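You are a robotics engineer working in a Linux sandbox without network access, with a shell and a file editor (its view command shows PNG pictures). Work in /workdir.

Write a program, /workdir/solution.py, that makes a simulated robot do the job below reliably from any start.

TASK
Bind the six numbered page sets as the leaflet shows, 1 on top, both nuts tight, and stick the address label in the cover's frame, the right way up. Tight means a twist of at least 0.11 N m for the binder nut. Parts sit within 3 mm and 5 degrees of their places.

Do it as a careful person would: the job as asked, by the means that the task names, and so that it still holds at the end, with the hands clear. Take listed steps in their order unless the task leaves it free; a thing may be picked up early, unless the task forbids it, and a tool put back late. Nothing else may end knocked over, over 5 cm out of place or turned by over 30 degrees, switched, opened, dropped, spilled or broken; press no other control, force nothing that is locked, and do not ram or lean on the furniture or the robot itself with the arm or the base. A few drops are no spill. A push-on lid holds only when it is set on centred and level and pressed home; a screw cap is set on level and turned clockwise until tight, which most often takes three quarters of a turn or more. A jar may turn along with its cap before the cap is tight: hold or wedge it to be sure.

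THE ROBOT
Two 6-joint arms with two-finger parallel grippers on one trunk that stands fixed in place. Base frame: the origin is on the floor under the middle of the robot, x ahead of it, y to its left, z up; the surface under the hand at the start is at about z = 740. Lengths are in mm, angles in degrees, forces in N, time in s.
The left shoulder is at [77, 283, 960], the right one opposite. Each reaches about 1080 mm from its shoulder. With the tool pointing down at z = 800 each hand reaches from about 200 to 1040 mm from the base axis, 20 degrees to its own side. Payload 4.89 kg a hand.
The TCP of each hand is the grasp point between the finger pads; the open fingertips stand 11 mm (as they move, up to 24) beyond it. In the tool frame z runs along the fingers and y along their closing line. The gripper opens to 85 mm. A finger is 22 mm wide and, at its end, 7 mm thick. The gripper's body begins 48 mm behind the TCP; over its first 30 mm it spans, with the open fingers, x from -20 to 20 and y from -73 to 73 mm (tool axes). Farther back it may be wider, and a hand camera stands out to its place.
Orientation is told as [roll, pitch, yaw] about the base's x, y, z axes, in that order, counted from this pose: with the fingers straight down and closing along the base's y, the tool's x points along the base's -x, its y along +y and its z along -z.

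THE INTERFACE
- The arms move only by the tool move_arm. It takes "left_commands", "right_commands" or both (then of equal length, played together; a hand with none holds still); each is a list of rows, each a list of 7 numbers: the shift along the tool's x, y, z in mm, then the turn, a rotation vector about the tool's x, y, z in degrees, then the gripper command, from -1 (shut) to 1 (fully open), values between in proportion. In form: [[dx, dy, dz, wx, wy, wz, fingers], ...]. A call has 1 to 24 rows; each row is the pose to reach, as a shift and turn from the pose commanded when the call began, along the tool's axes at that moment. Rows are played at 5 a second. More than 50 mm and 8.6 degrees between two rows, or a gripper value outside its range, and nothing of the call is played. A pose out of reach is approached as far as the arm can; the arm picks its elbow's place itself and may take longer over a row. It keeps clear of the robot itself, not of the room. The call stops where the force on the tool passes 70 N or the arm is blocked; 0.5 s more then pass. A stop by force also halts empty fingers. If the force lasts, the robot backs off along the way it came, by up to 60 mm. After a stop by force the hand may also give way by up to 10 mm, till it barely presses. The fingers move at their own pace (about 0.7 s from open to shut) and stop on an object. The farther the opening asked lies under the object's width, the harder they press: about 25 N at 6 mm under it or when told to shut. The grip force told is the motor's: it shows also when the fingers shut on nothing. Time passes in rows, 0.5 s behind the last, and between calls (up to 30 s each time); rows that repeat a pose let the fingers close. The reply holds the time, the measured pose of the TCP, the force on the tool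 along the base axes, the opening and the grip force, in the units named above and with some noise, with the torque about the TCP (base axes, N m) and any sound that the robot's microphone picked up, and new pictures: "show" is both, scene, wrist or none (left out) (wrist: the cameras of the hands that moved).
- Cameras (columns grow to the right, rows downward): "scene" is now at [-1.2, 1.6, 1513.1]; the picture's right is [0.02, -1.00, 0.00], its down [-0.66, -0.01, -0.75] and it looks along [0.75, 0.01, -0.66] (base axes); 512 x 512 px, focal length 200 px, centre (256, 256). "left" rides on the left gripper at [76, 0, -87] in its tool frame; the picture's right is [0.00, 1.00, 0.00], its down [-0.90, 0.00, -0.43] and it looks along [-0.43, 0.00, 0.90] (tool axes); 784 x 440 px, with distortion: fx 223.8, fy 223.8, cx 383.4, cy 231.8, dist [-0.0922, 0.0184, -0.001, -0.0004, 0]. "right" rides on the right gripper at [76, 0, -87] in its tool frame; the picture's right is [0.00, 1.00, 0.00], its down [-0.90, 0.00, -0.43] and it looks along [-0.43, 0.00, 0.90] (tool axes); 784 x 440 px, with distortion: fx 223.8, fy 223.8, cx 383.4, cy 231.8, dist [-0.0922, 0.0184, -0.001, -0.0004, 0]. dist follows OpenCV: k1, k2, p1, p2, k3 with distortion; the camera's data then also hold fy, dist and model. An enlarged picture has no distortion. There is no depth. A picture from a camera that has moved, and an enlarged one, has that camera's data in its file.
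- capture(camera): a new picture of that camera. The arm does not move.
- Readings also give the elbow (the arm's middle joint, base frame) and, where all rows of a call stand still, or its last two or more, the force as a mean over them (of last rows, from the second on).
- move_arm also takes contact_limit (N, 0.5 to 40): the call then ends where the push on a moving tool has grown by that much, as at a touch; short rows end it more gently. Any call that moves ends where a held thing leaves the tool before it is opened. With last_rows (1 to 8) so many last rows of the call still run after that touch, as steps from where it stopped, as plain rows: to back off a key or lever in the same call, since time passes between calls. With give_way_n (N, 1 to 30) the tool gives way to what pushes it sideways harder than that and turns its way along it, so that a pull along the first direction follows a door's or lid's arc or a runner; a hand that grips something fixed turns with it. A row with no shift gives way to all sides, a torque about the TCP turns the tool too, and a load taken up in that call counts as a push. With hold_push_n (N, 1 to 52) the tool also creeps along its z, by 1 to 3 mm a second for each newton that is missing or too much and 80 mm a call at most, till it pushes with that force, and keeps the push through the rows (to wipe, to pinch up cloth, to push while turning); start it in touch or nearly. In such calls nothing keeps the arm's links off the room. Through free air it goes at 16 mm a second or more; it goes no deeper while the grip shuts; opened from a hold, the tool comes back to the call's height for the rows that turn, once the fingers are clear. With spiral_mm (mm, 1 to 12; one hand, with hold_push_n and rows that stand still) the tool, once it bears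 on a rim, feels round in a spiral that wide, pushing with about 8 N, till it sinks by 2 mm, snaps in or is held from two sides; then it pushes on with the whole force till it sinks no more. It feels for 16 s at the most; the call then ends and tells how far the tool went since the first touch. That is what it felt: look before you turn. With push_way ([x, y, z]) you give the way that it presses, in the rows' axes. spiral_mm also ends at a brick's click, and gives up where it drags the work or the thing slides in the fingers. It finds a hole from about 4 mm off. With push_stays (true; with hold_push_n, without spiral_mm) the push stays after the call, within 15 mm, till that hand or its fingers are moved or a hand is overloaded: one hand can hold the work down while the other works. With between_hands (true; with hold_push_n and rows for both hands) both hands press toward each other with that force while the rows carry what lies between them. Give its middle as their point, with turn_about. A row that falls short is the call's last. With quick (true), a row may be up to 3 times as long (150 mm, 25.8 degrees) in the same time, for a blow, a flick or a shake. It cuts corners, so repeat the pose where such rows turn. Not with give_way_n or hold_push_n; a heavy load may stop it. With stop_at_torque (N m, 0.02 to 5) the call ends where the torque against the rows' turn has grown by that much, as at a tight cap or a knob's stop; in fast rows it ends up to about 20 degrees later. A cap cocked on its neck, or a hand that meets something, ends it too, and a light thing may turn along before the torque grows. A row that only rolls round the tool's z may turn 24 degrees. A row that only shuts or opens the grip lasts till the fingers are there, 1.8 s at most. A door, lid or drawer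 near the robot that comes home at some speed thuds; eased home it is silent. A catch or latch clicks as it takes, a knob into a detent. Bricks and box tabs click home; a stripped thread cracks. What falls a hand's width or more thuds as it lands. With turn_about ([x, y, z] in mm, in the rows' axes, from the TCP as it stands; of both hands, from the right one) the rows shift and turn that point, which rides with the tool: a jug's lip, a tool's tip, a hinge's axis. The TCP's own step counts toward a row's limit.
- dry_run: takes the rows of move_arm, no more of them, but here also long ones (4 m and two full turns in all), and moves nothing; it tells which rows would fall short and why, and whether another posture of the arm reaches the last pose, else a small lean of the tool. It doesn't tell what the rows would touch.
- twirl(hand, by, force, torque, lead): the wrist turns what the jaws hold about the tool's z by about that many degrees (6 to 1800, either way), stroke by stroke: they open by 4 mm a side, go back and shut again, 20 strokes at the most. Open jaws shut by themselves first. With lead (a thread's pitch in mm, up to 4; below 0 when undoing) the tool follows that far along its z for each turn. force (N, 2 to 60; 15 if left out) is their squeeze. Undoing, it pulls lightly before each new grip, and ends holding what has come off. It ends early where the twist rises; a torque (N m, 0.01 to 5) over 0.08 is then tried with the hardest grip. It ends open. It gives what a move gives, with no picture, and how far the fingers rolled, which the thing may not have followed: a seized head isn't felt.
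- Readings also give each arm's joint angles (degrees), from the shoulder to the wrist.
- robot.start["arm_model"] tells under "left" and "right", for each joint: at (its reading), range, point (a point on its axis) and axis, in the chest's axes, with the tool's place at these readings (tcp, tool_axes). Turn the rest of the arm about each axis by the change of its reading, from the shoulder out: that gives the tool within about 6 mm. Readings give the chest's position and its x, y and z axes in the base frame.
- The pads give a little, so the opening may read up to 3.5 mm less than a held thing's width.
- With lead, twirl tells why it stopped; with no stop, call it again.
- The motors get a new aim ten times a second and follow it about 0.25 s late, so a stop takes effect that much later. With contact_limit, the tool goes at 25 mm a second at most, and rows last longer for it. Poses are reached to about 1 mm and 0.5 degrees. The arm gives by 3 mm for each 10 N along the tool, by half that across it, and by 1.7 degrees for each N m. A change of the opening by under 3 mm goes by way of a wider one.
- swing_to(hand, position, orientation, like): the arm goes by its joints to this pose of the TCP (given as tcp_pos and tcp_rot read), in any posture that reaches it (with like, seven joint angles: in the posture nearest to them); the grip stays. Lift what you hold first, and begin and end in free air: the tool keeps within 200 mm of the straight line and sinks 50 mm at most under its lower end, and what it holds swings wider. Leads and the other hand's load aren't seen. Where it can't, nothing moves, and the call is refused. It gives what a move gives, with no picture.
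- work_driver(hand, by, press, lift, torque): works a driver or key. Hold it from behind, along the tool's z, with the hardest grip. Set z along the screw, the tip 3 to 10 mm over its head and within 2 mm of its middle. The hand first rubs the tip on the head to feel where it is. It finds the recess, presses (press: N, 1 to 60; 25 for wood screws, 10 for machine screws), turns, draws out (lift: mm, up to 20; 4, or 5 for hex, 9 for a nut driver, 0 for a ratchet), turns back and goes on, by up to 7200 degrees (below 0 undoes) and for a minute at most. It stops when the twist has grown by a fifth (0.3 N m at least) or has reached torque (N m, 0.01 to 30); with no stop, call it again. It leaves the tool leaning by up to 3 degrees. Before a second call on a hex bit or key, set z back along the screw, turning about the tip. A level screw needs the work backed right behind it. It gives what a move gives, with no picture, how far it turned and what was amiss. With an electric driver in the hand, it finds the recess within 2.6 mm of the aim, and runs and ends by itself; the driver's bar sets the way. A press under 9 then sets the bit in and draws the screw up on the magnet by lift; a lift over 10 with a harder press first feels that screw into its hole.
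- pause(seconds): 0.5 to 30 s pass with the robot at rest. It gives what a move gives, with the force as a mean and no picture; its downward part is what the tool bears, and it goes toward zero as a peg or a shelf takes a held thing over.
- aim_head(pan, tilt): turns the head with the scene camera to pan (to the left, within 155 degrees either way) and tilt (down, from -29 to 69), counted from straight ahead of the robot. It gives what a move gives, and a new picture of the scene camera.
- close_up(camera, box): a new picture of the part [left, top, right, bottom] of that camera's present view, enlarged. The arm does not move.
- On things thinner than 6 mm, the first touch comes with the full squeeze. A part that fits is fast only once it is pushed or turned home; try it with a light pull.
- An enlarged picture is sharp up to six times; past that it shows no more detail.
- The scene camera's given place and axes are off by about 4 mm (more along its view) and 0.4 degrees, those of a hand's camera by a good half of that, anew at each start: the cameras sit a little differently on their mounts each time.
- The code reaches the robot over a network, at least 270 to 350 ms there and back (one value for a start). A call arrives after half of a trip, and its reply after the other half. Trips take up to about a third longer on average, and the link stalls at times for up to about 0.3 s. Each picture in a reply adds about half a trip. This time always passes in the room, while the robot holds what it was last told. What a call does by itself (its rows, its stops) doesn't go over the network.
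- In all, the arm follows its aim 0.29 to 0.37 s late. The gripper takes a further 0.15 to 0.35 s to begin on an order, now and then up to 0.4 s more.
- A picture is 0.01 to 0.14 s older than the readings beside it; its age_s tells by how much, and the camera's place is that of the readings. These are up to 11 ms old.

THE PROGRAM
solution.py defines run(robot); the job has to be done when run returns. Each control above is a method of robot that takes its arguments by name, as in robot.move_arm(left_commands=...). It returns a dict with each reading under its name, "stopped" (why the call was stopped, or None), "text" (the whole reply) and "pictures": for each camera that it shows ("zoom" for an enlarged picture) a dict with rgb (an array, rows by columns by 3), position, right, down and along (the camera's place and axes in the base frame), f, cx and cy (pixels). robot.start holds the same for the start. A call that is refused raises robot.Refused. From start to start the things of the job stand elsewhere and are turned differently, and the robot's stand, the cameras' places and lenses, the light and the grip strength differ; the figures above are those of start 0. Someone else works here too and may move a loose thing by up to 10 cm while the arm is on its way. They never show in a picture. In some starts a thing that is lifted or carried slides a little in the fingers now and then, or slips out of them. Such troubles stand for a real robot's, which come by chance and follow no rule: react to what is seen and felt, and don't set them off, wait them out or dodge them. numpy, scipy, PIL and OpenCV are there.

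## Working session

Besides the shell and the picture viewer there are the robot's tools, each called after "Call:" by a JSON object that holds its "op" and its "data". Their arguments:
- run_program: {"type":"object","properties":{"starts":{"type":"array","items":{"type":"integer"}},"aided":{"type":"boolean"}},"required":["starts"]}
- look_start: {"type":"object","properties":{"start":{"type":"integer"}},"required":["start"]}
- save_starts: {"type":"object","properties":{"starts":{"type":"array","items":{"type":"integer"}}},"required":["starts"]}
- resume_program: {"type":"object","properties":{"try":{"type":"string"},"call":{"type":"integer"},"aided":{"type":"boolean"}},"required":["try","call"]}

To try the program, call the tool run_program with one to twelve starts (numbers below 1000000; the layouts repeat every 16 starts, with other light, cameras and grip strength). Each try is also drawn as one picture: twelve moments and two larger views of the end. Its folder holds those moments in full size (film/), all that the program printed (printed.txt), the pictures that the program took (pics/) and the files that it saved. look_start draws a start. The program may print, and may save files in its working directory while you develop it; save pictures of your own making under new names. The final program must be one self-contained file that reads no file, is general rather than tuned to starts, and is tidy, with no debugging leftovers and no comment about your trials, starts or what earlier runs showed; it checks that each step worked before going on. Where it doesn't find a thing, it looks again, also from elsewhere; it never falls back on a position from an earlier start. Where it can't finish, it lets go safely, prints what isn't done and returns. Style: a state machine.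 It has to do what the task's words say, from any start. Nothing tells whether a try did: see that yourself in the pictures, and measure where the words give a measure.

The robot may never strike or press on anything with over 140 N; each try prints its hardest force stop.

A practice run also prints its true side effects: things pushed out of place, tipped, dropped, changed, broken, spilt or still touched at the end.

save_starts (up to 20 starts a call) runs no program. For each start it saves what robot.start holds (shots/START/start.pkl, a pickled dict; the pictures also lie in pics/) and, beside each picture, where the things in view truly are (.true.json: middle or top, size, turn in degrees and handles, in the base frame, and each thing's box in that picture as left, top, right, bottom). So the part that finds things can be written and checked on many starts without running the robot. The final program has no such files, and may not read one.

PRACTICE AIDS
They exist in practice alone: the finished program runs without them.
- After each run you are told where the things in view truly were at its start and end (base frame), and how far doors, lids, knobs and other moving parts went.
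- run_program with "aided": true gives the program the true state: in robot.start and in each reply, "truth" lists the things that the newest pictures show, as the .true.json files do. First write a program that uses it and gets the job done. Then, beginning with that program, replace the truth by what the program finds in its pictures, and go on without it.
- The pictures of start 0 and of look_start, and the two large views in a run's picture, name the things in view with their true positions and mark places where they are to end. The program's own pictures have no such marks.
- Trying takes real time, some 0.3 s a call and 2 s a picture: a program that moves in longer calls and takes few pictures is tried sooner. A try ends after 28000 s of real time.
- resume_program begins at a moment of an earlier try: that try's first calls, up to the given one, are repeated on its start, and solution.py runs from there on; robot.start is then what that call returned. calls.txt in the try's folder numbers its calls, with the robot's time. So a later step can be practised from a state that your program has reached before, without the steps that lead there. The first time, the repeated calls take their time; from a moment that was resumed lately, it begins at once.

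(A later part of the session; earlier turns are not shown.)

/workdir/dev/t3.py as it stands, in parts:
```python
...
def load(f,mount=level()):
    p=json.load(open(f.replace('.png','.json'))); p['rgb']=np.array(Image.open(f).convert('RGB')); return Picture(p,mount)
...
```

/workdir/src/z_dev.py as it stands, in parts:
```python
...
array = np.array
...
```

```bash
cd /workdir; head -c 29000 src/d_job.py
```

```text
# ---------------------------------------------------------------- the job

Grasp = namedtuple("Grasp", "hand grip pick place")


def other(hand):
    return LEFT if hand == RIGHT else RIGHT


def bar_spheres(grip):
    return [np.r_[grip.inverse().at(along, 0, 5), 9] for along in range(-70, 71, 20)]


class Job:
    """The state machine. Each state does one step, checks it and returns the next state."""

    def __init__(self, robot):
        self.rig = Rig(robot)
        self.posts = None           # midway between the posts' tips, x away from the robot
        self.rack = self.slots = None
        self.label = None
        self.grasp = None           # how the bar or a nut is held
        self.held = None            # the sheet's pose in the left hand
        self.sheets_on = 0
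        self.bar_on = False
        self.nuts_tight = 0
        self.label_on = False

    def run(self):
        state, setbacks = self.survey, Counter()
        while state:
            try:
                state = state()
            except Setback as setback:
                print(f"{state.__name__}: {setback}")
                key = (state.__name__, self.sheets_on, self.nuts_tight)
                setbacks[key] += 1
                state = None
        self.report()

    def report(self):
        missing = [sheet.name for sheet in SHEETS[self.sheets_on:]]
        missing += ["clamp bar"] * (not self.bar_on) + ["nut"] * (2 - self.nuts_tight)
        missing += ["label"] * (not self.label_on)
        print("Not done: " + ", ".join(missing) if missing else "The binder is bound and labelled.")

    # ------------------------------------------------------------ finding things

    def overviews(self):
        """Pictures of the table with the point each one shows: from the head, then from the hands."""
        rig = self.rig
        rig.park(LEFT, RIGHT)
        for y in (-150, -500, 200, 500):
            point = vec(860, y, 770)
            yield rig.look("scene", point, 330), point
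        middle = self.posts.p[1] if self.posts else 0.0
        for x, aside in ((960, 0), (900, -330), (700, -150), (900, 300), (700, 200), (780, -560)):
            point = vec(x, middle + aside, TABLE)
            hand = LEFT if point[1] > 0 else RIGHT
            rig.park(other(hand))
            pose = rig.viewpoint(hand, point, 165 if hand == RIGHT else -165, 400, 20)
            if pose:
                rig.opening[hand] = 85.0
                rig.travel(hand, pose)
                yield rig.look(hand, point, 260), point

    def candidates(self, shape, height, angles, least):
        """Places on the table that look like a shape, found view by view."""
        for picture, point in self.overviews():
            for hit in find(picture, shape, level(*point[:2], height), (290, 250), angles, 3):
                if hit.score > least:
                    yield hit.pose

    def survey(self):
        rig = self.rig
        for hand in (LEFT, RIGHT):
            rig.move(hand, within_reach(hand, rig.pose(hand).at_height(1160)), rig.home(hand))
        rig.aim_head(0, 42)
        binder = next(self.candidates(BINDER, BACK_COVER, span(15, 1), 0.5), None)
        if not binder:
            raise Setback("the binder is not in sight")
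        self.set_posts(binder.at_height(POST_RIM) @ level(POST_BEHIND))
        behind = (binder @ level(220)).at_height(TABLE)
        leaflet = find(rig.look("scene", behind.p, 420), LEAFLET, behind, (120, 220), span(30, 3))[0]
        if leaflet.score > 0.5:
            rig.obstacles["leaflet"] = Box(leaflet.pose @ Pose(vec(60, 0, 128), turn(Y, 20)), vec(15, 215, 145))
        for side in (1, -1):
            around = binder @ level(-100, 310 * side)
            rack = find_rack(rig.look("scene", around.at(100, 0, 80), 300), around, (130, 170))
            if rack:
                self.set_rack(*rack)
                return self.calibrate
        raise Setback("the rack's tabs are not in sight")

    def set_posts(self, posts):
        self.posts = posts
        self.rig.obstacles["cradle"] = block(posts, 30, -155, 121, 820)
        self.rig.obstacles["posts"] = block(posts, 12, -12, 54, 843)

    def set_rack(self, rack, slots):
        self.rack, self.slots = rack, slots
        full = self.sheets_on < len(SHEETS)
        self.rig.obstacles["rack"] = block(rack, 230, -30, 108 if full else 75, 936 if full else 815)

    def calibrate(self):
        """Learn how each hand's camera sits, and with it the exact places of the posts and the rack."""
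        rig = self.rig
        self.calibrate_camera(LEFT)
        middle = self.rack.at_height(915).at(3 * SLOT_PITCH, 0, 0)
        rig.travel(LEFT, Pose(middle + self.rack.R @ vec(-170, 0, 165), tool_axes(self.rack.yaw, 10, 0)))
        rack = find_rack(rig.look(LEFT, middle, 130), self.rack, (45, 45))
        if not rack or rack[1] != self.slots:
            raise Setback("the head and the hand read the tabs differently")
        self.set_rack(*rack)
        rig.park(LEFT)
        self.calibrate_camera(RIGHT)
        return self.pick_sheet

    def calibrate_camera(self, hand):
        rig = self.rig
        rig.park(other(hand))
        rig.mount[hand] = level()
        rig.opening[hand] = 85.0
        sightings = []
        for spin, distance, tilt in ((90, 165, 15), (-90, 165, 15), (-150, 240, 30)):
            rig.travel(hand, rig.viewpoint(hand, self.posts.p, spin, distance, tilt))
            picture = rig.look(hand, self.posts.p, 55 if sightings else 70)
            tips = find_post_tips(picture, self.posts, 10 if sightings else 25)
            if not tips:
                raise Setback("the posts are not in sight")
            sightings.append((picture.camera, tips))
            self.set_posts(pair_pose(*tips, Z))
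        rig.mount[hand], posts = fit_mount(sightings, self.posts)
        self.set_posts(posts)

    def remeasure_posts(self, picture):
        tips = find_post_tips(picture, self.posts, 5)
        if tips and abs(norm(tips[1] - tips[0]) - 2 * POST_ASIDE) < 1.5:
            self.set_posts(pair_pose(*tips, Z))

    # ------------------------------------------------------------ page sets and cover

    def over_posts(self, height, behind=0.0):
        """A sheet's pose with its holes at a height over the posts and its held edge raised."""
        return self.posts.at_height(height) @ Pose(behind * X, turn(Y, 10))

    def pick_sheet(self):
        rig = self.rig
        slot = self.slots[self.sheets_on]
        top = (self.rack @ level(slot * SLOT_PITCH - 2)).at_height(FIRST_SLOT_TOP + slot * SLOT_RISE)
        standing = top @ Pose((HOLE_INSET - SHEET_DEPTH) * Z, turn(Y, 90))

        def lifted(shift, lean):
            foot = standing.at(HOLE_INSET, 0, 0) + top.R @ shift
            return Pose(foot, top.R @ turn(Y, 90 - lean)) @ level(-HOLE_INSET)

        for aslant in (0, 10, 20, 30):
            axes = turn(X, -aslant) @ tool_axes(0, 0, 90)
            pick = top @ Pose(-18.5 * Z - FINGERTIP * axes[:, 2], axes)
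            if reachable(LEFT, lifted(20 * Z, 1.5) @ standing.inverse() @ pick, 8):
                break
        hovers = [top @ Pose(shift, turn(Y, -lean)) @ top.inverse() @ pick
                  for shift, lean in ((vec(-30, 0, 95), 18), (vec(0, 0, 42), 6))]
        rig.opening[LEFT] = 18.0
        rig.travel(LEFT, within_reach(LEFT, hovers[0]))
        rig.move(LEFT, hovers[1])
        if rig.touch(LEFT, pick, 8, step=15):
            raise Setback("the fingers met something over the rack")
        if not 0.9 < rig.fingers(LEFT, 0) < 4.5:
            raise Setback("no sheet is between the fingers")
        self.held = rig.pose(LEFT).inverse() @ standing
        ways = [lifted(vec(*shift), lean) for shift, lean in (
            ((0, 0, 20), 1.5), ((0, 0, 44), 4), ((6, 0, 80), 10), ((5, 0, 125), 25), ((0, 0, 185), 45))]
        ways += [self.posts.at_height(height) @ Pose(vec(x, y, 0), turn(Y, slope))
                 for x, y, height, slope in ((-175, 200, 970, 25), (-175, 60, 950, 12), (-130, 0, 875, 10))]
        ways.append(self.over_posts(848, 10))
        rig.move(LEFT, *[within_reach(LEFT, way @ self.held.inverse()) for way in ways])
        return self.thread_sheet

    def thread_sheet(self):
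        rig = self.rig
        for _ in range(4):
            face = rig.pose(LEFT) @ self.held @ level(z=SHEET_THICK / 2)
            picture = rig.look(RIGHT, face.p, 60)
            holes = find_holes(picture, face, 18, 10)
            if not holes:
                raise Setback("the sheet's holes are not in sight")
            self.held = rig.pose(LEFT).inverse() @ holes @ level(z=-SHEET_THICK / 2)
            grip = self.held.inverse()
            rig.settle(LEFT, self.over_posts(840) @ grip, lever=140)
            free = rig.torque(LEFT, rig.pose(LEFT).p)
            rig.move(LEFT, self.over_posts(830) @ grip, step=3, rest=2)
            if abs((rig.torque(LEFT, rig.pose(LEFT).p) - free) @ self.posts.R[:, 1]) < 0.15:
                break
            rig.move(LEFT, self.over_posts(848, 10) @ grip)
        else:
            raise Setback("the holes do not go over the posts")
        low = self.over_posts(BACK_COVER + self.sheets_on * SHEET_THICK + 7)
        rig.move(LEFT, low @ grip, step=4)
        rig.fingers(LEFT, 10)
        clear = low @ level(-50) @ grip
        rig.move(LEFT, clear, step=10)
        rig.move(LEFT, Pose(clear.p + self.posts.R @ vec(-90, 60, 100), self.posts.R @ turn(Y, 15) @ self.posts.R.T @ clear.R))
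        return self.check_sheet

    def check_sheet(self):
        rig = self.rig
        sheet = SHEETS[self.sheets_on]
        place = (self.posts @ level(HOLE_INSET - SHEET_DEPTH / 2)).at_height(BACK_COVER + (self.sheets_on + 1) * SHEET_THICK)
        outline = Shape(lambda colours, res: likeness(colours, (*sheet.colour[:2], sheet.colour[2] + 0.3)),
                        lambda a, b: rim(rectangle(a, b, SHEET_DEPTH / 2, 105.5), 2.5), (82, 113), 1.0)
        hit = find(rig.look(RIGHT, place.p, 125), outline, place, 15, span(6, 1))[0]
        NOTE("sheet", sheet.name, hit.score, hit.pose.p - place.p, hit.pose.yaw - place.yaw)
        self.sheets_on += 1
        if self.sheets_on < len(SHEETS):
            return self.pick_sheet
        self.set_rack(self.rack, self.slots)
        self.remeasure_posts(rig.look(RIGHT, self.posts.p, 55))
        return self.find_feeder

    # ------------------------------------------------------------ picking loose parts

    def find_feeder(self):
        for label in self.candidates(LABEL, LABEL_ON_FEEDER, span(60, 3), 0.67):
            self.set_label(label)
            return self.pick_bar
        raise Setback("the label is not in sight")

    def set_label(self, label):
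        self.label = label
        self.rig.obstacles["feeder"] = block(label, 112, -14, 62, 816)
        self.rig.obstacles["label"] = Box(label, vec(36, 52, 2))

    def choose(self, options, opening):
        """The first of the options that the arm reaches with room to spare, else the roomiest."""
        best, best_room = None, 1.0
        for hand, grip, part, places, load in options:
            pick = part @ grip
            if not all(reachable(hand, pose) for pose in corridor(hand, pick)[:2]):
                continue
            for place in places:
                if not all(reachable(hand, pose) for pose in corridor(hand, place @ grip)[:2]):
                    continue
                room = min(self.rig.room(corridor(hand, pick), opening),
                           self.rig.room(corridor(hand, pick)[2:], 20, load) + 5)
                if room > best_room:
                    best, best_room = Grasp(hand, grip, pick, place), room
                break
            if best_room > 12:
                break
        return best

    def plan_bar(self, bar):
        seat = self.posts.at_height(COVER_TOP)
        choices = sorted(itertools.product((RIGHT, LEFT), (15, 0, 25, 35, 45), (0, -20, 20), (0, -8, 8), (180, 0), (0, 180)),
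                         key=lambda c: abs(c[1] - 12) + abs(c[2]) + 3 * abs(c[3]) + 5 * (c[0] == LEFT))
        return self.choose(((hand, pinch(tilt, spin, along), bar @ level(yaw=end) @ Pose(abs(lean) / 6 * Z, turn(X, lean)),
                             [seat @ level(yaw=90), seat @ level(yaw=-90)], bar_spheres(pinch(tilt, spin, along)))
                            for hand, tilt, along, lean, spin, end in choices), 30)

    def plan_nut(self, nut):
        seat = self.next_post().at_height(NUT_START)
        choices = sorted(itertools.product((RIGHT, LEFT), (0, 10, 18, 25, 32, 40), (0, 180), span(165, 15)),
                         key=lambda c: c[1] + abs(c[3]) / 10 + c[2] / 40 + 12 * (c[0] == LEFT))
        return self.choose(((hand, pinch(tilt, spin), level(*nut.p, outward(hand, nut.p) + aside),
                             [level(*seat.p, outward(hand, seat.p) + off) for off in (0, -25, 25)], ())
                            for hand, tilt, spin, aside in choices), 38)

    def next_post(self):
        return self.posts @ level(0, POST_ASIDE * (1 if self.nuts_tight else -1))

    def measure_bar(self, hand, bar):
        picture = self.rig.look(hand, bar.p, 75)
        rough = find(picture, BAR, bar.at_height(TABLE + 7), 30, span(24, 2))[0]
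        holes = find_holes(picture, rough.pose.at_height(TABLE + BAR_THICK) @ level(yaw=-90), 14, 5)
        return holes and (holes @ level(yaw=90)).at_height(TABLE)

    def measure_nut(self, hand, nut):
        picture = self.rig.look(hand, nut.p, 45)
        rough = find(picture, NUT, nut.at_height(TABLE + NUT_THICK), 25)[0]
        hole = find(picture, NUT_HOLE, rough.pose, 6)[0]
        NOTE("nut", rough.score, hole.score, hole.pose.p)
        return hole.pose.at_height(TABLE) if rough.score > 1.3 and hole.score > 0.12 else None

    def pick_part(self, candidates, plan, measure, opening, width):
        """Find a loose part, look at it from just above, and lift it."""
        rig = self.rig
        for part in candidates:
            part = part.at_height(TABLE)
            for _ in range(4):
                grasp = plan(part)
                if not grasp:
                    break
                hand, ways = grasp.hand, corridor(grasp.hand, grasp.pick)
                rig.park(other(hand))
                rig.opening[hand] = opening
                if norm(rig.pose(hand).p - ways[2].p) > 25 or norm(turn_vector(rig.pose(hand).R.T @ grasp.pick.R)) > 12:
                    rig.travel(hand, ways[-1])
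                    rig.move(hand, *ways[-2:1:-1])
                else:
                    rig.move(hand, ways[2])
                seen = measure(hand, part)
                if not seen:
                    break
                steady, part, before = norm(seen.p - part.p) < 2.5, seen, part
                if steady:
                    pick = seen @ before.inverse() @ grasp.pick
                    rig.settle(hand, pick.moved(18 * Z), lever=FINGERTIP)
                    if rig.touch(hand, pick, 6, step=5) and rig.pose(hand).p[2] > pick.p[2] + 3:
                        raise Setback("the fingers came down on something")
                    if abs(rig.fingers(hand, 0) - width + 0.8) > 2.5:
                        raise Setback("the part is not between the fingers")
                    self.grasp = grasp._replace(pick=rig.pose(hand))
                    rig.move(hand, *corridor(hand, self.grasp.pick)[1:], step=30)
                    return
        raise Setback("the part is not to be found or not to be reached")

    # ------------------------------------------------------------ clamp bar

    def pick_bar(self):
        self.pick_part(self.candidates(BAR, TABLE + 6, span(90, 3), 1.8), self.plan_bar, self.measure_bar, 30, BAR_WIDTH)
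        return self.set_bar

    def set_bar(self):
        rig = self.rig
        hand, grip, _, seat = self.grasp
        ways = corridor(hand, (seat @ grip).moved(12 * Z))
        rig.travel(hand, ways[3], bar_spheres(grip))
        rig.move(hand, ways[2], ways[1])
        face = rig.pose(hand) @ grip.inverse() @ level(z=BAR_THICK, yaw=-90)
        holes = find_holes(rig.look(hand, face.p, 60), face, 10, 2)
        if not holes:
            raise Setback("the bar's holes are not in sight")
        slid = (holes.p - face.p) @ face.R[:, 1]
        NOTE("bar in hand", holes.p - face.p, holes.yaw - face.yaw)
        goal = seat @ level(-slid) @ grip
        rig.settle(hand, goal.moved((POST_TOP + 3 - COVER_TOP) * Z), lever=FINGERTIP)
        rig.touch(hand, goal.moved(-Z), 5)
        if rig.pose(hand).p[2] > goal.p[2] + 5:
            raise Setback("the bar does not go over the posts")
        rig.fingers(hand, 30)
        rig.move(hand, *corridor(hand, rig.pose(hand))[1:3])
        top = self.posts.at_height(COVER_TOP + BAR_THICK)
        picture = rig.look(hand, top.p, 60)
        self.remeasure_posts(picture)
        self.bar_on = True
        return self.pick_nut

    # ------------------------------------------------------------ nuts

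    def pick_nut(self):
        self.pick_part(self.candidates(NUT, TABLE + 9, (0,), 1.75), self.plan_nut, self.measure_nut, 38, NUT_WIDTH)
        return self.set_nut

    def set_nut(self):
        rig = self.rig
        hand, grip, _, seat = self.grasp
        ways = corridor(hand, seat @ grip)
        rig.travel(hand, ways[3])
        rig.move(hand, ways[2], ways[1])
        top = rig.pose(hand) @ grip.inverse() @ level(z=NUT_THICK)
        hole = find(rig.look(hand, top.p, 25), NUT_HOLE, top, 8)[0]
        slid = (hole.pose.p - top.p) @ top.R[:, 0]
        NOTE("nut in hand", hole.score, hole.pose.p - top.p)
        goal = seat @ level(-slid) @ grip
        rig.settle(hand, goal.moved(6 * Z), lever=FINGERTIP)
        rig.touch(hand, goal.moved(-4 * Z), 4, step=1.5)
        NOTE("nut sank to", rig.pose(hand).p - goal.p)
        if rig.pose(hand).p[2] > goal.p[2] + 1.8:
            raise Setback("the nut does not go on the post")
        rig.fingers(hand, 38)
        rig.move(hand, *corridor(hand, rig.pose(hand))[1:3])
        return self.turn_nut

    def plan_strokes(self, post):
        """The hand, its grip and the headings between which it can turn the nut."""
        for tilt, hand in itertools.product((0, 8, 14, 20, 26, 32), (self.grasp.hand, other(self.grasp.hand))):
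            middle, grip = outward(hand, post), pinch(tilt, 0)
            for half in (120, 90, 60):
                poses = [level(*post[:2], NUT_START, middle + aside) @ grip for aside in span(half, 15)]
                if all(reachable(hand, pose, 8) for pose in poses) and self.rig.room([pose.moved(20 * Z) for pose in poses], 38) > 8:
                    return hand, grip, middle + half, middle - half
        raise Setback("no hand can turn the nut")

    def turn_nut(self):
        rig = self.rig
        post = self.next_post().p
        hand, grip, first, last = self.plan_strokes(post)
        seated = COVER_TOP + BAR_THICK
        turned = 0.0

        def holding(heading):
            return level(*post[:2], max(seated, NUT_START - THREAD_PITCH * turned / 360), heading) @ grip

        def heading():
            middle = (first + last) / 2
            return middle + (level(yaw=-middle) @ rig.pose(hand) @ grip.inverse()).yaw

        def arc(start, end, pitch):
            return [holding(angle) for angle in np.linspace(start, end, math.ceil(abs(end - start) / pitch) + 1)[1:]]

        def twist():
            return rig.torque(hand, post)[2]

        rig.opening[hand] = 38.0
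        if hand != self.grasp.hand:
            rig.park(other(hand))
        ways = corridor(hand, holding(first))
        rig.travel(hand, ways[2])
        rig.move(hand, ways[1])
        rig.move(hand, ways[0], step=8)
        while turned < 10 * 360:
            idle = twist()
            rig.opening[hand] = 0.0
            stopped = rig.play(hand, [rig.pose(hand)] + arc(first, last, 8), stop_at_torque=0.12)
            if abs(rig.width(hand) - NUT_WIDTH + 0.8) > 3:
                raise Setback("the nut is not between the fingers")
            reached = heading()
            turned += first - reached
            NOTE("stroke", turned, twist() - idle, stopped)
            firm = 0
            while stopped and reached > last + 4 and firm < 2:
                reached -= 4
                rig.move(hand, holding(reached), rest=2)
                NOTE("creep", reached, twist() - idle)
                firm = firm + 1 if twist() - idle > TIGHT else 0
            rig.opening[hand] = 38.0
            if firm == 2:
                rig.fingers(hand, 38)
                rig.move(hand, *corridor(hand, rig.pose(hand))[1:4])
                self.nuts_tight += 1
                return self.pick_nut if self.nuts_tight < 2 else self.peel_label
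            rig.play_quick(hand, [rig.pose(hand)] + arc(reached, first, 24) + [holding(first)])
        raise Setback("the nut turns without getting tight")

    # ------------------------------------------------------------ label

    def frame(self):
        return (self.posts @ level(-FRAME_AHEAD)).at_height(COVER_TOP)

    def fingertip_pose(self, frame):
        """A function that puts the left hand's shut fingertips at a point over the frame."""
        for tilt in range(12, 45, 3):
            axes = tool_axes(outward(LEFT, frame.p), tilt, 90)
            if reachable(LEFT, Pose(frame.at(30, -42, 20) - FINGERTIP * axes[:, 2], axes), 8):
                break
        lowest = axes @ vec(0, 7 * np.sign(-axes[2, 1]), FINGERTIP)
        return lambda *point: Pose(frame.at(*point) - lowest, axes)

    def peel_label(self):
        rig = self.rig
        rig.park(LEFT)
        rig.opening[RIGHT] = 85.0
        rig.travel(RIGHT, rig.viewpoint(RIGHT, self.label.p, 90, 210))
        picture = rig.look(RIGHT, self.label.p, 130)
        rough = find(picture, LABEL, self.label, 110, span(45, 3))[0]
        exact = find(rig.look(RIGHT, rough.pose.p, 70), LABEL_EDGES, rough.pose, 8, span(5, 0.5))[0]
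        NOTE("label", rough.score, exact.score, exact.pose.p, exact.pose.yaw)
        if rough.score < 0.6 or exact.score < 0.4:
            raise Setback("the label is not where it was")
        self.set_label(exact.pose)
        axes = tool_axes(0, 72, 90)
        grip = Pose(vec(-11.3, -45, 0.3) - 30 * axes[:, 2], axes)
        pick = self.label @ grip
        standoff = self.label @ level(-45) @ grip
        rig.opening[RIGHT] = 24.0
        rig.travel(RIGHT, self.label @ level(-70, 0, 90) @ grip)
        rig.move(RIGHT, self.label @ level(-55, 0, 45) @ grip)
        again = find(rig.look(RIGHT, self.label.p, 60), LABEL, self.label, 40, span(20, 2))[0]
        NOTE("label again", again.score, again.pose.p - self.label.p, again.pose.yaw - self.label.yaw)
        rig.settle(RIGHT, standoff, lever=FINGERTIP)
        rig.move(RIGHT, pick, step=10)
        rig.settle(RIGHT, pick, lever=FINGERTIP)
        rig.fingers(RIGHT, 0)
        pick = rig.pose(RIGHT)
        for rise in (3, 6, 12):
            rig.move(RIGHT, pick.moved(rise * Z), step=1.5)
        if rig.force(RIGHT)[2] < -4:
            raise Setback("the label does not come off")
        rig.move(RIGHT, pick.moved(70 * Z), step=10)
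        self.grasp = Grasp(RIGHT, grip, pick, self.frame())
        return self.lay_label

    def lay_label(self):
        rig = self.rig
        frame, grip = self.frame(), self.grasp.grip
        tip = self.fingertip_pose(frame)
        rig.opening[LEFT] = 0.0
        rig.travel(LEFT, within_reach(LEFT, tip(0, 60, 75)))
        hit = find(rig.look(LEFT, frame.p, 65), FRAME, frame, 8, span(4, 0.5))[0]
        NOTE("frame", hit.score, hit.pose.p - frame.p, hit.pose.yaw - frame.yaw)
        frame = hit.pose
        tip = self.fingertip_pose(frame)
        aim = frame @ level(yaw=1.5)
        rig.move(RIGHT, aim @ level(-70, -60, 70) @ grip, aim @ level(0, 0, 45) @ grip)
        rig.move(RIGHT, aim @ level(0, 0, 9) @ grip, step=6)
        for _ in range(3):
            hit = find(rig.look(LEFT, frame.p, 65), LABEL_CORNER, frame.moved(1.5 * Z), 15, span(12, 0.5))[0]
            NOTE("corner", hit.score, frame.inverse().at(*hit.pose.p), hit.pose.yaw - frame.yaw)
            break
        rig.move(LEFT, tip(0, 20, 16))
        rig.touch(LEFT, tip(0, 20, -4), 3)
        rig.play(LEFT, [rig.pose(LEFT)] * 6, hold_push_n=8, push_stays=True)
        rig.fingers(RIGHT, 5)
        held = rig.pose(RIGHT)
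        rig.move(RIGHT, held @ level(z=-25), step=3)
        rig.move(RIGHT, held @ level(z=-70), (held @ level(z=-110)).moved(frame.R @ vec(0, -120, 60)))
        self.label = frame
        return self.press_label

    def press_label(self):
        rig = self.rig
        frame = self.label
        tip = self.fingertip_pose(frame)
        height = (frame.inverse().at(*rig.pose(LEFT).p) - frame.inverse().at(*tip(0, 20, 0).p))[2]
        for strokes in (((0, 0), (26, 0), (-26, 0), (-26, -20), (26, -20), (26, -39), (-26, -39), (0, -39)),
                        ((0, 0), (0, 20), (26, 20), (-26, 20), (-26, 39), (26, 39), (0, 39))):
            rows = route(LEFT, rig.pose(LEFT), [tip(a, b, height) for a, b in strokes], 7)
            for k in range(0, len(rows), 24):
                rig.play(LEFT, rows[k:k + 24], hold_push_n=8, push_stays=True)
        rig.move(LEFT, rig.pose(LEFT).moved(15 * Z), within_reach(LEFT, tip(0, 60, 75)))
        return self.inspect

    def inspect(self):
        rig = self.rig
        picture = rig.look(LEFT, self.label.p, 70)
        frame = find(picture, FRAME, self.label, 8, span(4, 0.5))[0]
        label = find(picture, LABEL_EDGES, frame.pose.moved(0.3 * Z), 10, span(8, 0.5))[0]
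        NOTE("end", frame.score, label.score, frame.pose.inverse().at(*label.pose.p), label.pose.yaw - frame.pose.yaw)
        self.label_on = True
        rig.opening[LEFT] = rig.opening[RIGHT] = 40.0
        rig.park(LEFT, RIGHT)
        return None


def run(robot):
    Job(robot).run()
```

```bash
cd /workdir; cat dev/truth.py; cat dev/t4.py; ls runs; ls shots | head -30; ls dev
```

```text
import glob
# layout: label, nuts, bar, binder, leaflet
L={0:((882,-410,-88),[(714,-234),(956,-254)],(695,-38,-96),(810,0),(1083,18,-91)),
1:((835,-320,-69),[(740,-15),(751,-170)],(1001,58,109),(860,100),(1165,26,-88)),
2:((855,-332,-94),[(792,-148),(933,-111)],(688,8,-98),(810,50),(1117,-16,-80)),
3:((869,-389,-84),[(721,-178),(788,-243)],(921,-261,-22),(810,0),(1085,50,-90)),
4:((872,-302,-59),[(678,-109),(679,-270)],(772,-367,-105),(810,0),(1156,87,-79)),
5:((889,-350,-112),[(653,-236),(714,-103)],(840,-222,-5),(810,0),(1137,75,-71)),
6:((810,-345,-94),[(826,-108),(849,-242)],(864,-174,7),(810,50),(1105,98,-106)),
7:((771,-290,-98),[(726,-78),(778,-123)],(705,33,58),(810,50),(1032,-91,-96)),
8:((851,-256,-104),[(722,-109),(889,-136)],(683,-249,-51),(810,50),(1099,-66,-87)),
9:((874,-375,-105),[(752,-391),(816,-231)],(712,-232,72),(810,0),(1115,-70,-109)),
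10:((743,-595,-75),[(765,-377),(843,-450)],(931,-78,104),(810,-200),(1147,-293,-85)),
11:((751,-423,-68),[(722,-148),(788,-271)],(940,-258,-20),(860,-50),(1203,7,-101)),
12:((876,-253,-89),[(715,-287),(832,-223)],(752,-115,1),(810,50),(1054,141,-90)),
13:((786,-387,-98),[(846,-174),(850,-261)],(656,-106,-123),(810,0),(1092,68,-85)),
14:((724,-498,-78),[(702,-345),(807,-263)],(945,-340,67),(860,-100),(1165,-19,-70)),
15:((847,-417,-75),[(771,-440),(771,-378)],(707,-574,-107),(810,-100),(1118,-41,-109))}
SURV={int(d.split('start')[1])%16:sorted(glob.glob(d+'/pics/*zoom.png')) for d in glob.glob('/workdir/runs/024_*')+glob.glob('/workdir/runs/025_*')}
import sys,time
exec(''.join(open('/workdir/src/'+f).read() for f in('a_base.py','b_vision.py','c_rig.py','d_job.py')))
from truth import *
import pickle
np.set_printoptions(precision=0,suppress=True,linewidth=200)
class Rb: start=pickle.load(open('/workdir/shots/0/start.pkl','rb'))
def mkjob(s):
    lab,nuts,bar,B,lf=L[s]
    j=Job(Rb); j.sheets_on=7
    j.set_posts(level(B[0]+62,B[1],POST_RIM)); j.set_rack(level(B[0]-120,B[1]+290),None); j.set_label(level(lab[0],lab[1],815,lab[2]+90))
    j.rig.obstacles['leaflet']=Box(level(lf[0],lf[1],740,lf[2]+90)@level(-96)@Pose(vec(60,0,128),turn(Y,20)),vec(15,215,145))
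    return j
def desc(j,g,op):
    if not g: return None
    z=g.grip.R[:,2]
    return g.hand[0],'tilt%d'%round(math.degrees(math.acos(-z[2]))),'under' if g.grip.R[2,0]<-0.01 else 'over','lean%d'%round(math.degrees(math.asin(g.pick.R[2,1]))),'off%d'%g.grip.at(0,0,23.5)[0],'room%d'%j.rig.room(corridor(g.hand,g.pick),op),'spin%d>%d'%(posture(g.hand,g.pick)[1],posture(g.hand,g.place@g.grip)[1])
if __name__=='__main__':
  for s in range(16):
    lab,nuts,bar,B,lf=L[s]; j=mkjob(s); t=time.time()
    print(s,'bar',desc(j,j.plan_bar(level(bar[0],bar[1],740,bar[2])),30),round(time.time()-t,1))
    for k,n in enumerate(nuts):
        j.nuts_tight=k; j.grasp=j.plan_nut(level(*n,740)); h,g,a,b=j.plan_strokes(j.next_post().p)
        print('     nut',desc(j,j.grasp,38),h,round(math.degrees(math.acos(-g.R[2,2]))),round(a-b))
002_start3
003_start3
004_start3
005_start3
006_start1
006_start10
006_start3
006_start6
007_start3
008_start3
009_start3
010_start3
011_start3
012_start3
013_start3
014_start12
014_start2
014_start3
014_start6
015_start10
015_start11
015_start13
015_start14
015_start6
015_start7
016_start11
016_start13
016_start6
016_start7
017_start10
017_start13
017_start26
017_start7
018_start10
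018_start11
018_start13
018_start7
019_start12
019_start7
019_start8
020_start10
020_start13
020_start7
021_start3
022_start3
023_start3
024_start0
024_start1
024_start10
024_start2
024_start4
024_start5
024_start7
024_start9
025_start19
025_start22
025_start24
025_start27
025_start28
025_start29
025_start30
025_start31
0
1
10
11
12
13
14
15
2
3
4
5
6
7
8
9
e1.py
e10.py
e11.py
e12.py
e13.py
e14.py
e15.py
e16.py
e17.py
e18.py
e19.py
e2.py
e3.py
e4.py
e5.py
e6.py
e7.py
e8.py
e9.py
kin.py
lib.py
lib2.py
mont.py
t1.py
t2.py
t3.py
t4.py
truth.py
vis.py
```

View /workdir/start0/pics/000_scene.png

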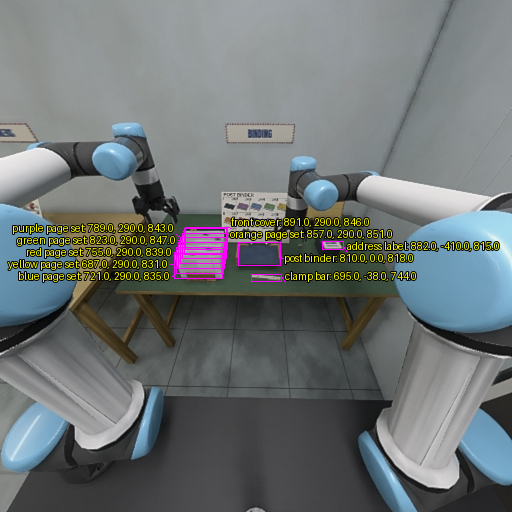

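```bash
cd /workdir; cat dev/mont.py; ls runs/024_start0/pics | head -30; python3 dev/mont.py /tmp/m.png 2 0.9 $(ls runs/024_start0/pics/*zoom.png | sed -n '6,8p') $(ls runs/024_start2/pics/*zoom.png | sed -n '6,8p')
```

```text
import sys
from PIL import Image, ImageDraw
def mont(files,out,cols=2,scale=1.0,rot=0):
    ims=[Image.open(f).convert('RGB').rotate(rot,expand=True) for f in files]
    ims=[i.resize((int(i.width*scale),int(i.height*scale)),Image.LANCZOS) for i in ims]
    w=max(i.width for i in ims);h=max(i.height for i in ims)
    rows=(len(ims)+cols-1)//cols
    W=Image.new('RGB',(w*cols,h*rows))
    for k,i in enumerate(ims):
        ImageDraw.Draw(i).text((3,3),'/'.join(files[k].split('/')[-3::2]),fill=(255,255,0))
        W.paste(i,((k%cols)*w,(k//cols)*h))
    W.save(out)
if __name__=='__main__':
    sc=sys.argv[3].split(',')
    mont(sys.argv[4:],sys.argv[1],int(sys.argv[2]),float(sc[0]),int(sc[1]) if len(sc)>1 else 0)
000_left.json
000_left.png
000_right.json
000_right.png
000_scene.json
000_scene.png
003_scene.json
003_scene.png
004_zoom.json
004_zoom.png
005_zoom.json
005_zoom.png
006_zoom.json
006_zoom.png
008_zoom.json
008_zoom.png
011_zoom.json
011_zoom.png
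015_zoom.json
015_zoom.png
017_zoom.json
017_zoom.png
021_zoom.json
021_zoom.png
022_zoom.json
022_zoom.png
```

View /tmp/m.png

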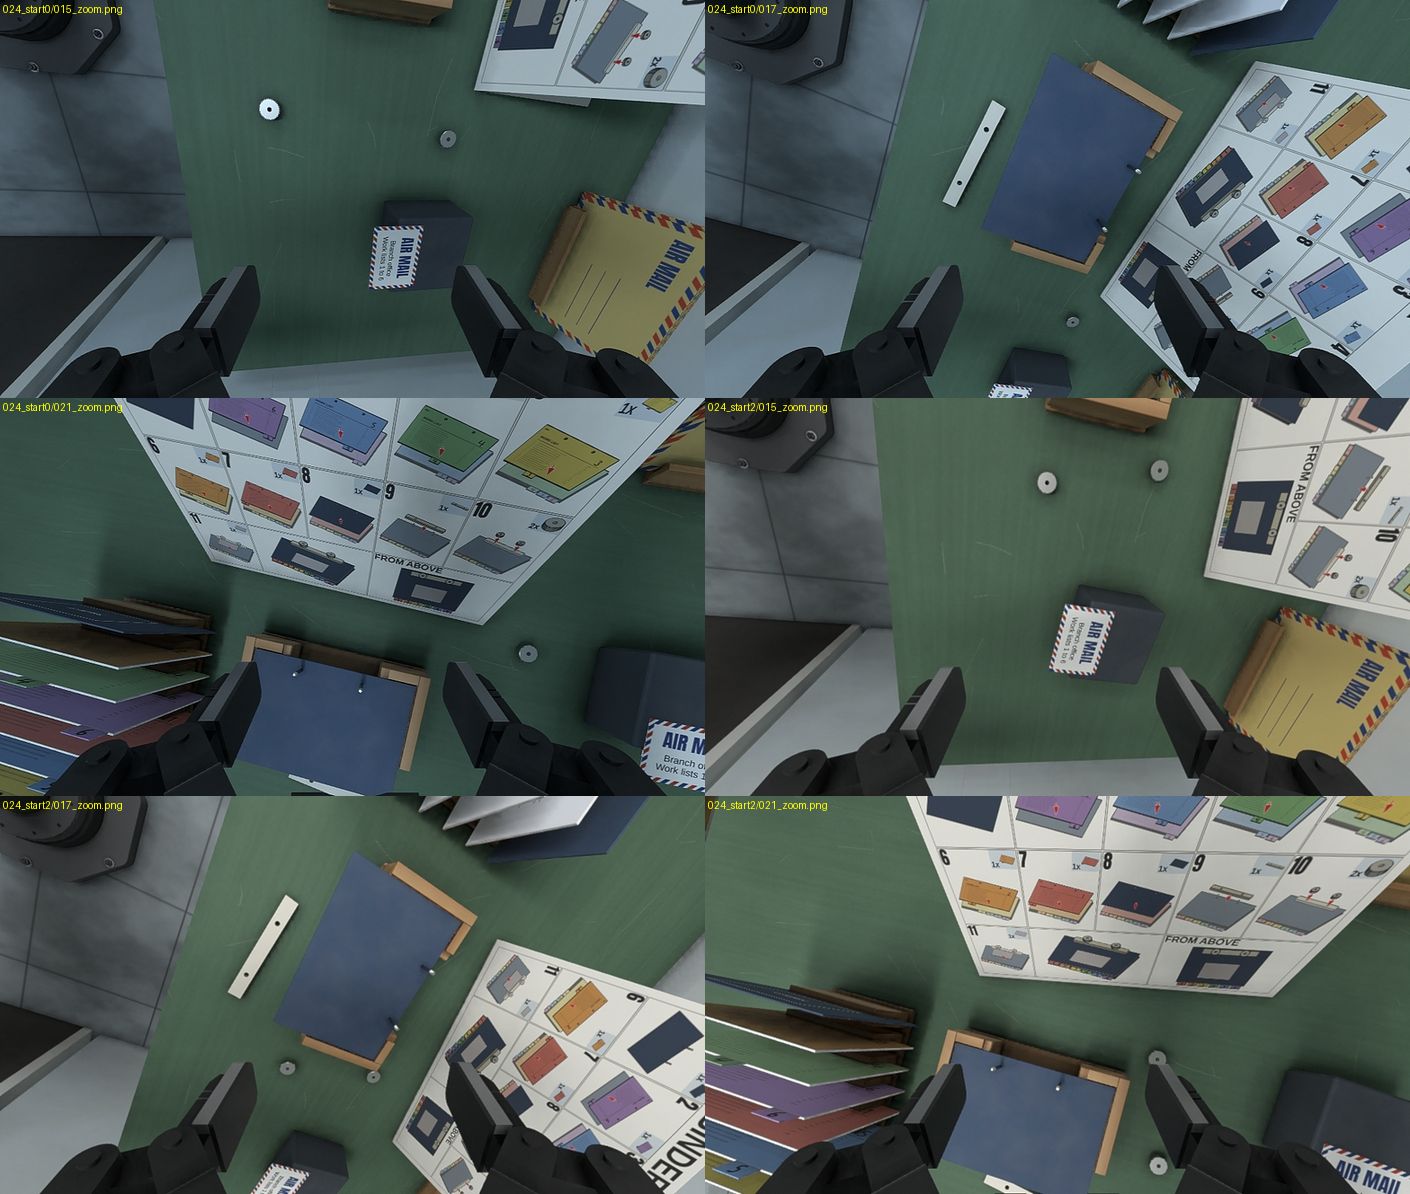

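```bash
cd /workdir; python3 dev/mont.py /tmp/m.png 2 0.9 $(ls runs/024_start7/pics/*zoom.png | sed -n '2p;7p') $(ls runs/024_start1/pics/*zoom.png | sed -n '7,8p') $(ls runs/024_start10/pics/*zoom.png | sed -n '7,8p'); python3 -c "
import json;d=json.load(open('/workdir/shots/7/pics/000_scene.true.json'));print(str(d)[:200])
for t in (d if isinstance(d,list) else d['things']): print({k:t[k] for k in t if k in('name','centre','size','yaw')})"
```

```text
{'time_s': 0.0, 'things': [{'name': 'red page set', 'centre': [755.0, 340.0, 839.0], 'size': [210.0, 166.0, 2.0], 'yaw': -90.0, 'tilt': 92, 'foot_top_z': [756.0, 922.0], 'box': [161, 234, 214, 265]}, 
{'name': 'red page set', 'centre': [755.0, 340.0, 839.0], 'size': [210.0, 166.0, 2.0], 'yaw': -90.0}
{'name': 'orange page set', 'centre': [857.0, 340.0, 851.0], 'size': [210.0, 166.0, 2.0], 'yaw': -90.0}
{'name': 'yellow page set', 'centre': [687.0, 340.0, 831.0], 'size': [210.0, 166.0, 2.0], 'yaw': -90.0}
{'name': 'green page set', 'centre': [823.0, 340.0, 847.0], 'size': [210.0, 166.0, 2.0], 'yaw': -90.0}
{'name': 'blue page set', 'centre': [721.0, 340.0, 835.0], 'size': [210.0, 166.0, 2.0], 'yaw': -90.0}
{'name': 'purple page set', 'centre': [789.0, 340.0, 843.0], 'size': [210.0, 166.0, 2.0], 'yaw': -90.0}
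{'name': 'front cover', 'centre': [891.0, 340.0, 846.0], 'size': [214.0, 148.0, 2.0], 'yaw': -90.0}
{'name': 'address label', 'centre': [771.0, -290.0, 815.0], 'size': [100.0, 68.0, 0.0], 'yaw': -98.0}
{'name': 'clamp bar', 'centre': [705.0, 33.0, 744.0], 'size': [150.0, 18.0, 9.0], 'yaw': 58.0}
{'name': 'binder nut', 'centre': [778.0, -123.0, 746.0], 'size': [24.0, 24.0, 13.0], 'yaw': 94.0}
{'name': 'binder nut', 'centre': [726.0, -78.0, 746.0], 'size': [24.0, 24.0, 13.0], 'yaw': -35.0}
{'name': 'post binder', 'centre': [810.0, 50.0, 818.0], 'size': [214.0, 152.0, 36.0], 'yaw': -90.0}
```

View /tmp/m.png

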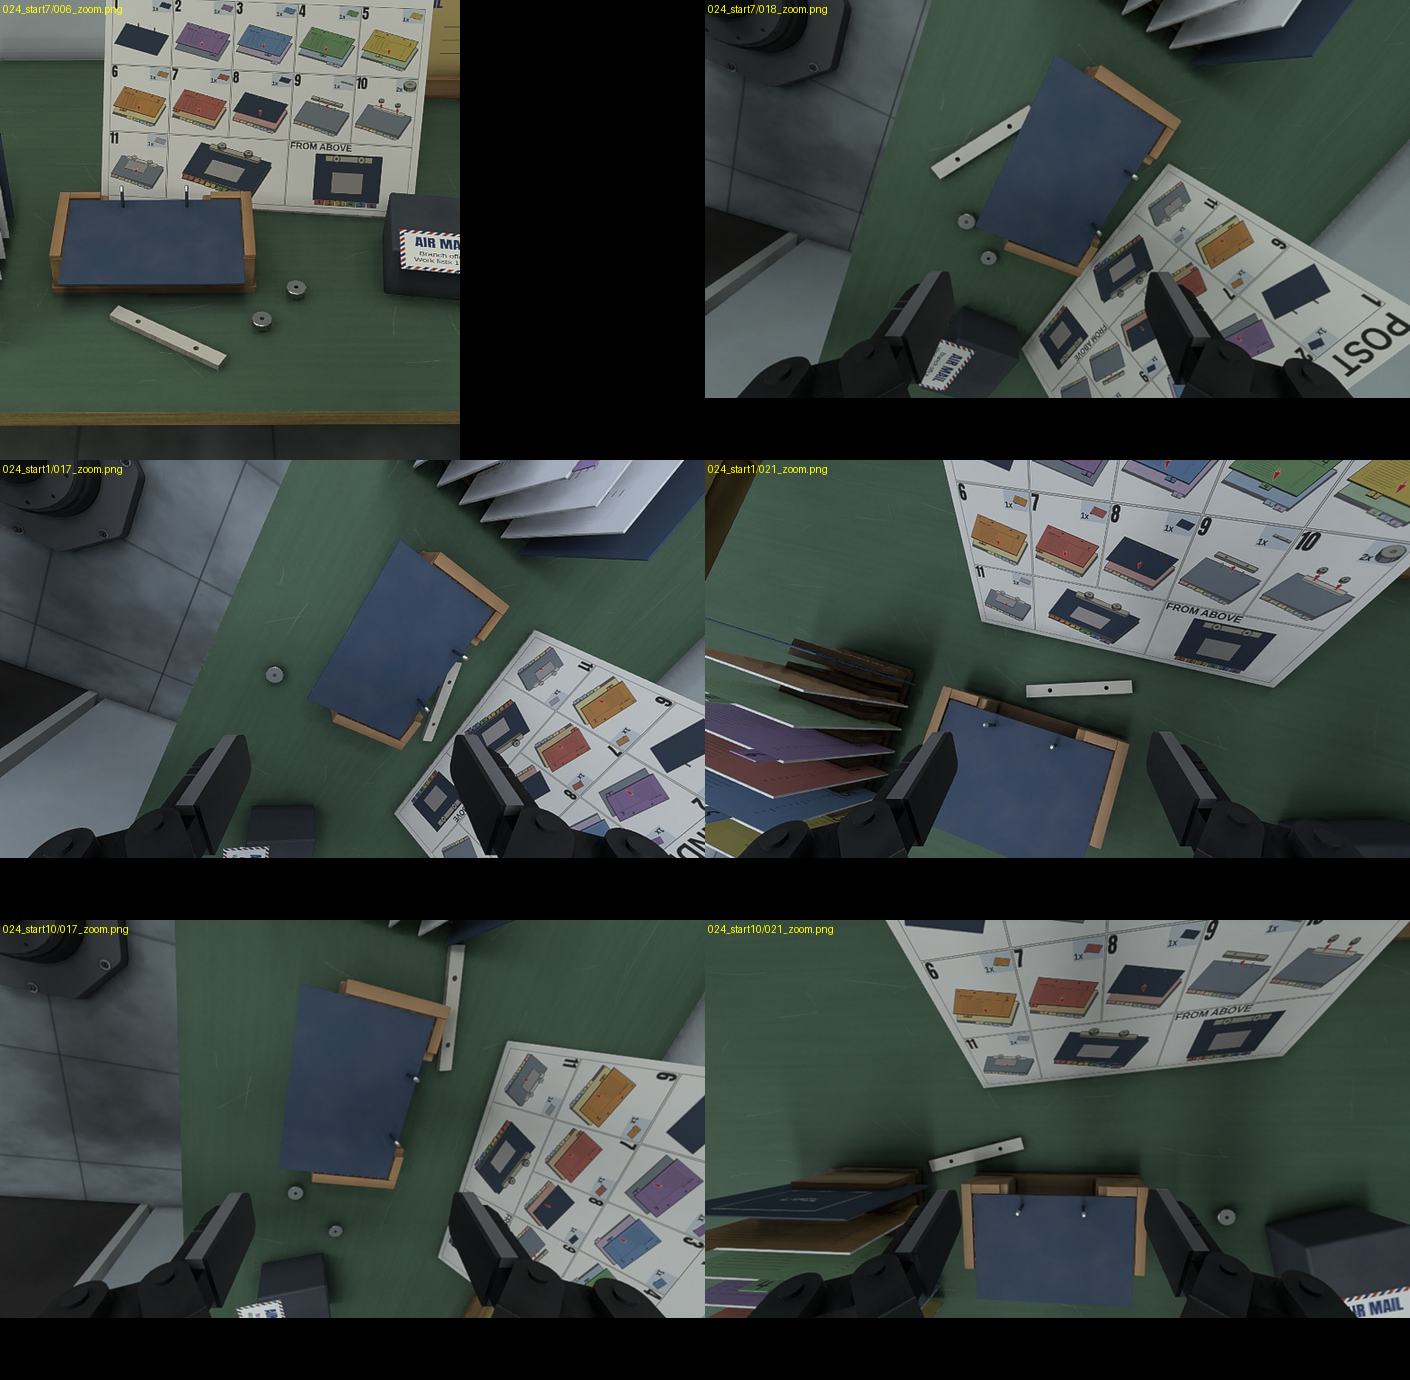

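```bash
cd /workdir; cat runs/024_start7/pics/006_zoom.json; cat > dev/ov.py <<'E'
import json,sys,numpy as np,itertools
from PIL import Image,ImageDraw
def proj(c,p):
    d=np.array(p,float)-c['position']; z=d@c['along']
    return c['cx']+c['f']*(d@c['right'])/z, c['cy']+c['f']*(d@c['down'])/z
def draw(f,boxes,ctr,rad,out):
    c=json.load(open(f.replace('.png','.json'))); c=c.get('camera',c); im=Image.open(f).convert('RGB')
    u,v=proj(c,ctr); S=3
    im=im.crop((int(u-rad),int(v-rad*.7),int(u+rad),int(v+rad*.7))); im=im.resize((im.width*S,im.height*S),Image.BICUBIC); im=im.point(lambda x:min(255,int(x*1.6)))
    d=ImageDraw.Draw(im)
    for b,col in boxes:
        for a in itertools.product(*b):
            for k in range(3):
                if a[k]==b[k][0]:
                    e=list(a); e[k]=b[k][1]
                    P=[proj(c,q) for q in (a,e)]
                    d.line([((x-int(u-rad))*S,(y-int(v-rad*.7))*S) for x,y in P],fill=col)
    im.save(out)
def bx(B): 
    x,y=B
    return [([(x-76,x+76),(y-107,y+107),(801,802)],'yellow'),([(x-40,x+100),(y-120,y+120),(740,748)],'cyan'),([(x-40,x+90),(y-120,y-108),(800,815)],'red'),([(x-40,x+90),(y+108,y+120),(800,815)],'red')]
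draw('runs/024_start7/pics/006_zoom.png',bx((810,50)),(810,50,780),130,'/tmp/a.png')
draw('runs/024_start10/pics/021_zoom.png',bx((810,-200)),(850,-200,780),130,'/tmp/b.png')
draw('runs/024_start0/pics/015_zoom.png',bx((810,0)),(810,-160,780),130,'/tmp/c.png')
draw('runs/024_start2/pics/017_zoom.png',bx((810,50)),(810,20,780),130,'/tmp/d.png')
E
python3 dev/ov.py && python3 dev/mont.py /tmp/m.png 2 1 /tmp/a.png /tmp/b.png /tmp/c.png /tmp/d.png
```

```text
{"position": [-1.5, -0.1, 1512.5], "right": [-0.0001, -1.0, 0.0], "down": [-0.6697, 0.0001, -0.7427], "along": [0.7427, -0.0001, -0.6697], "f": 999.9, "cx": 213.3, "cy": 277.3, "age_s": 0.044}
```

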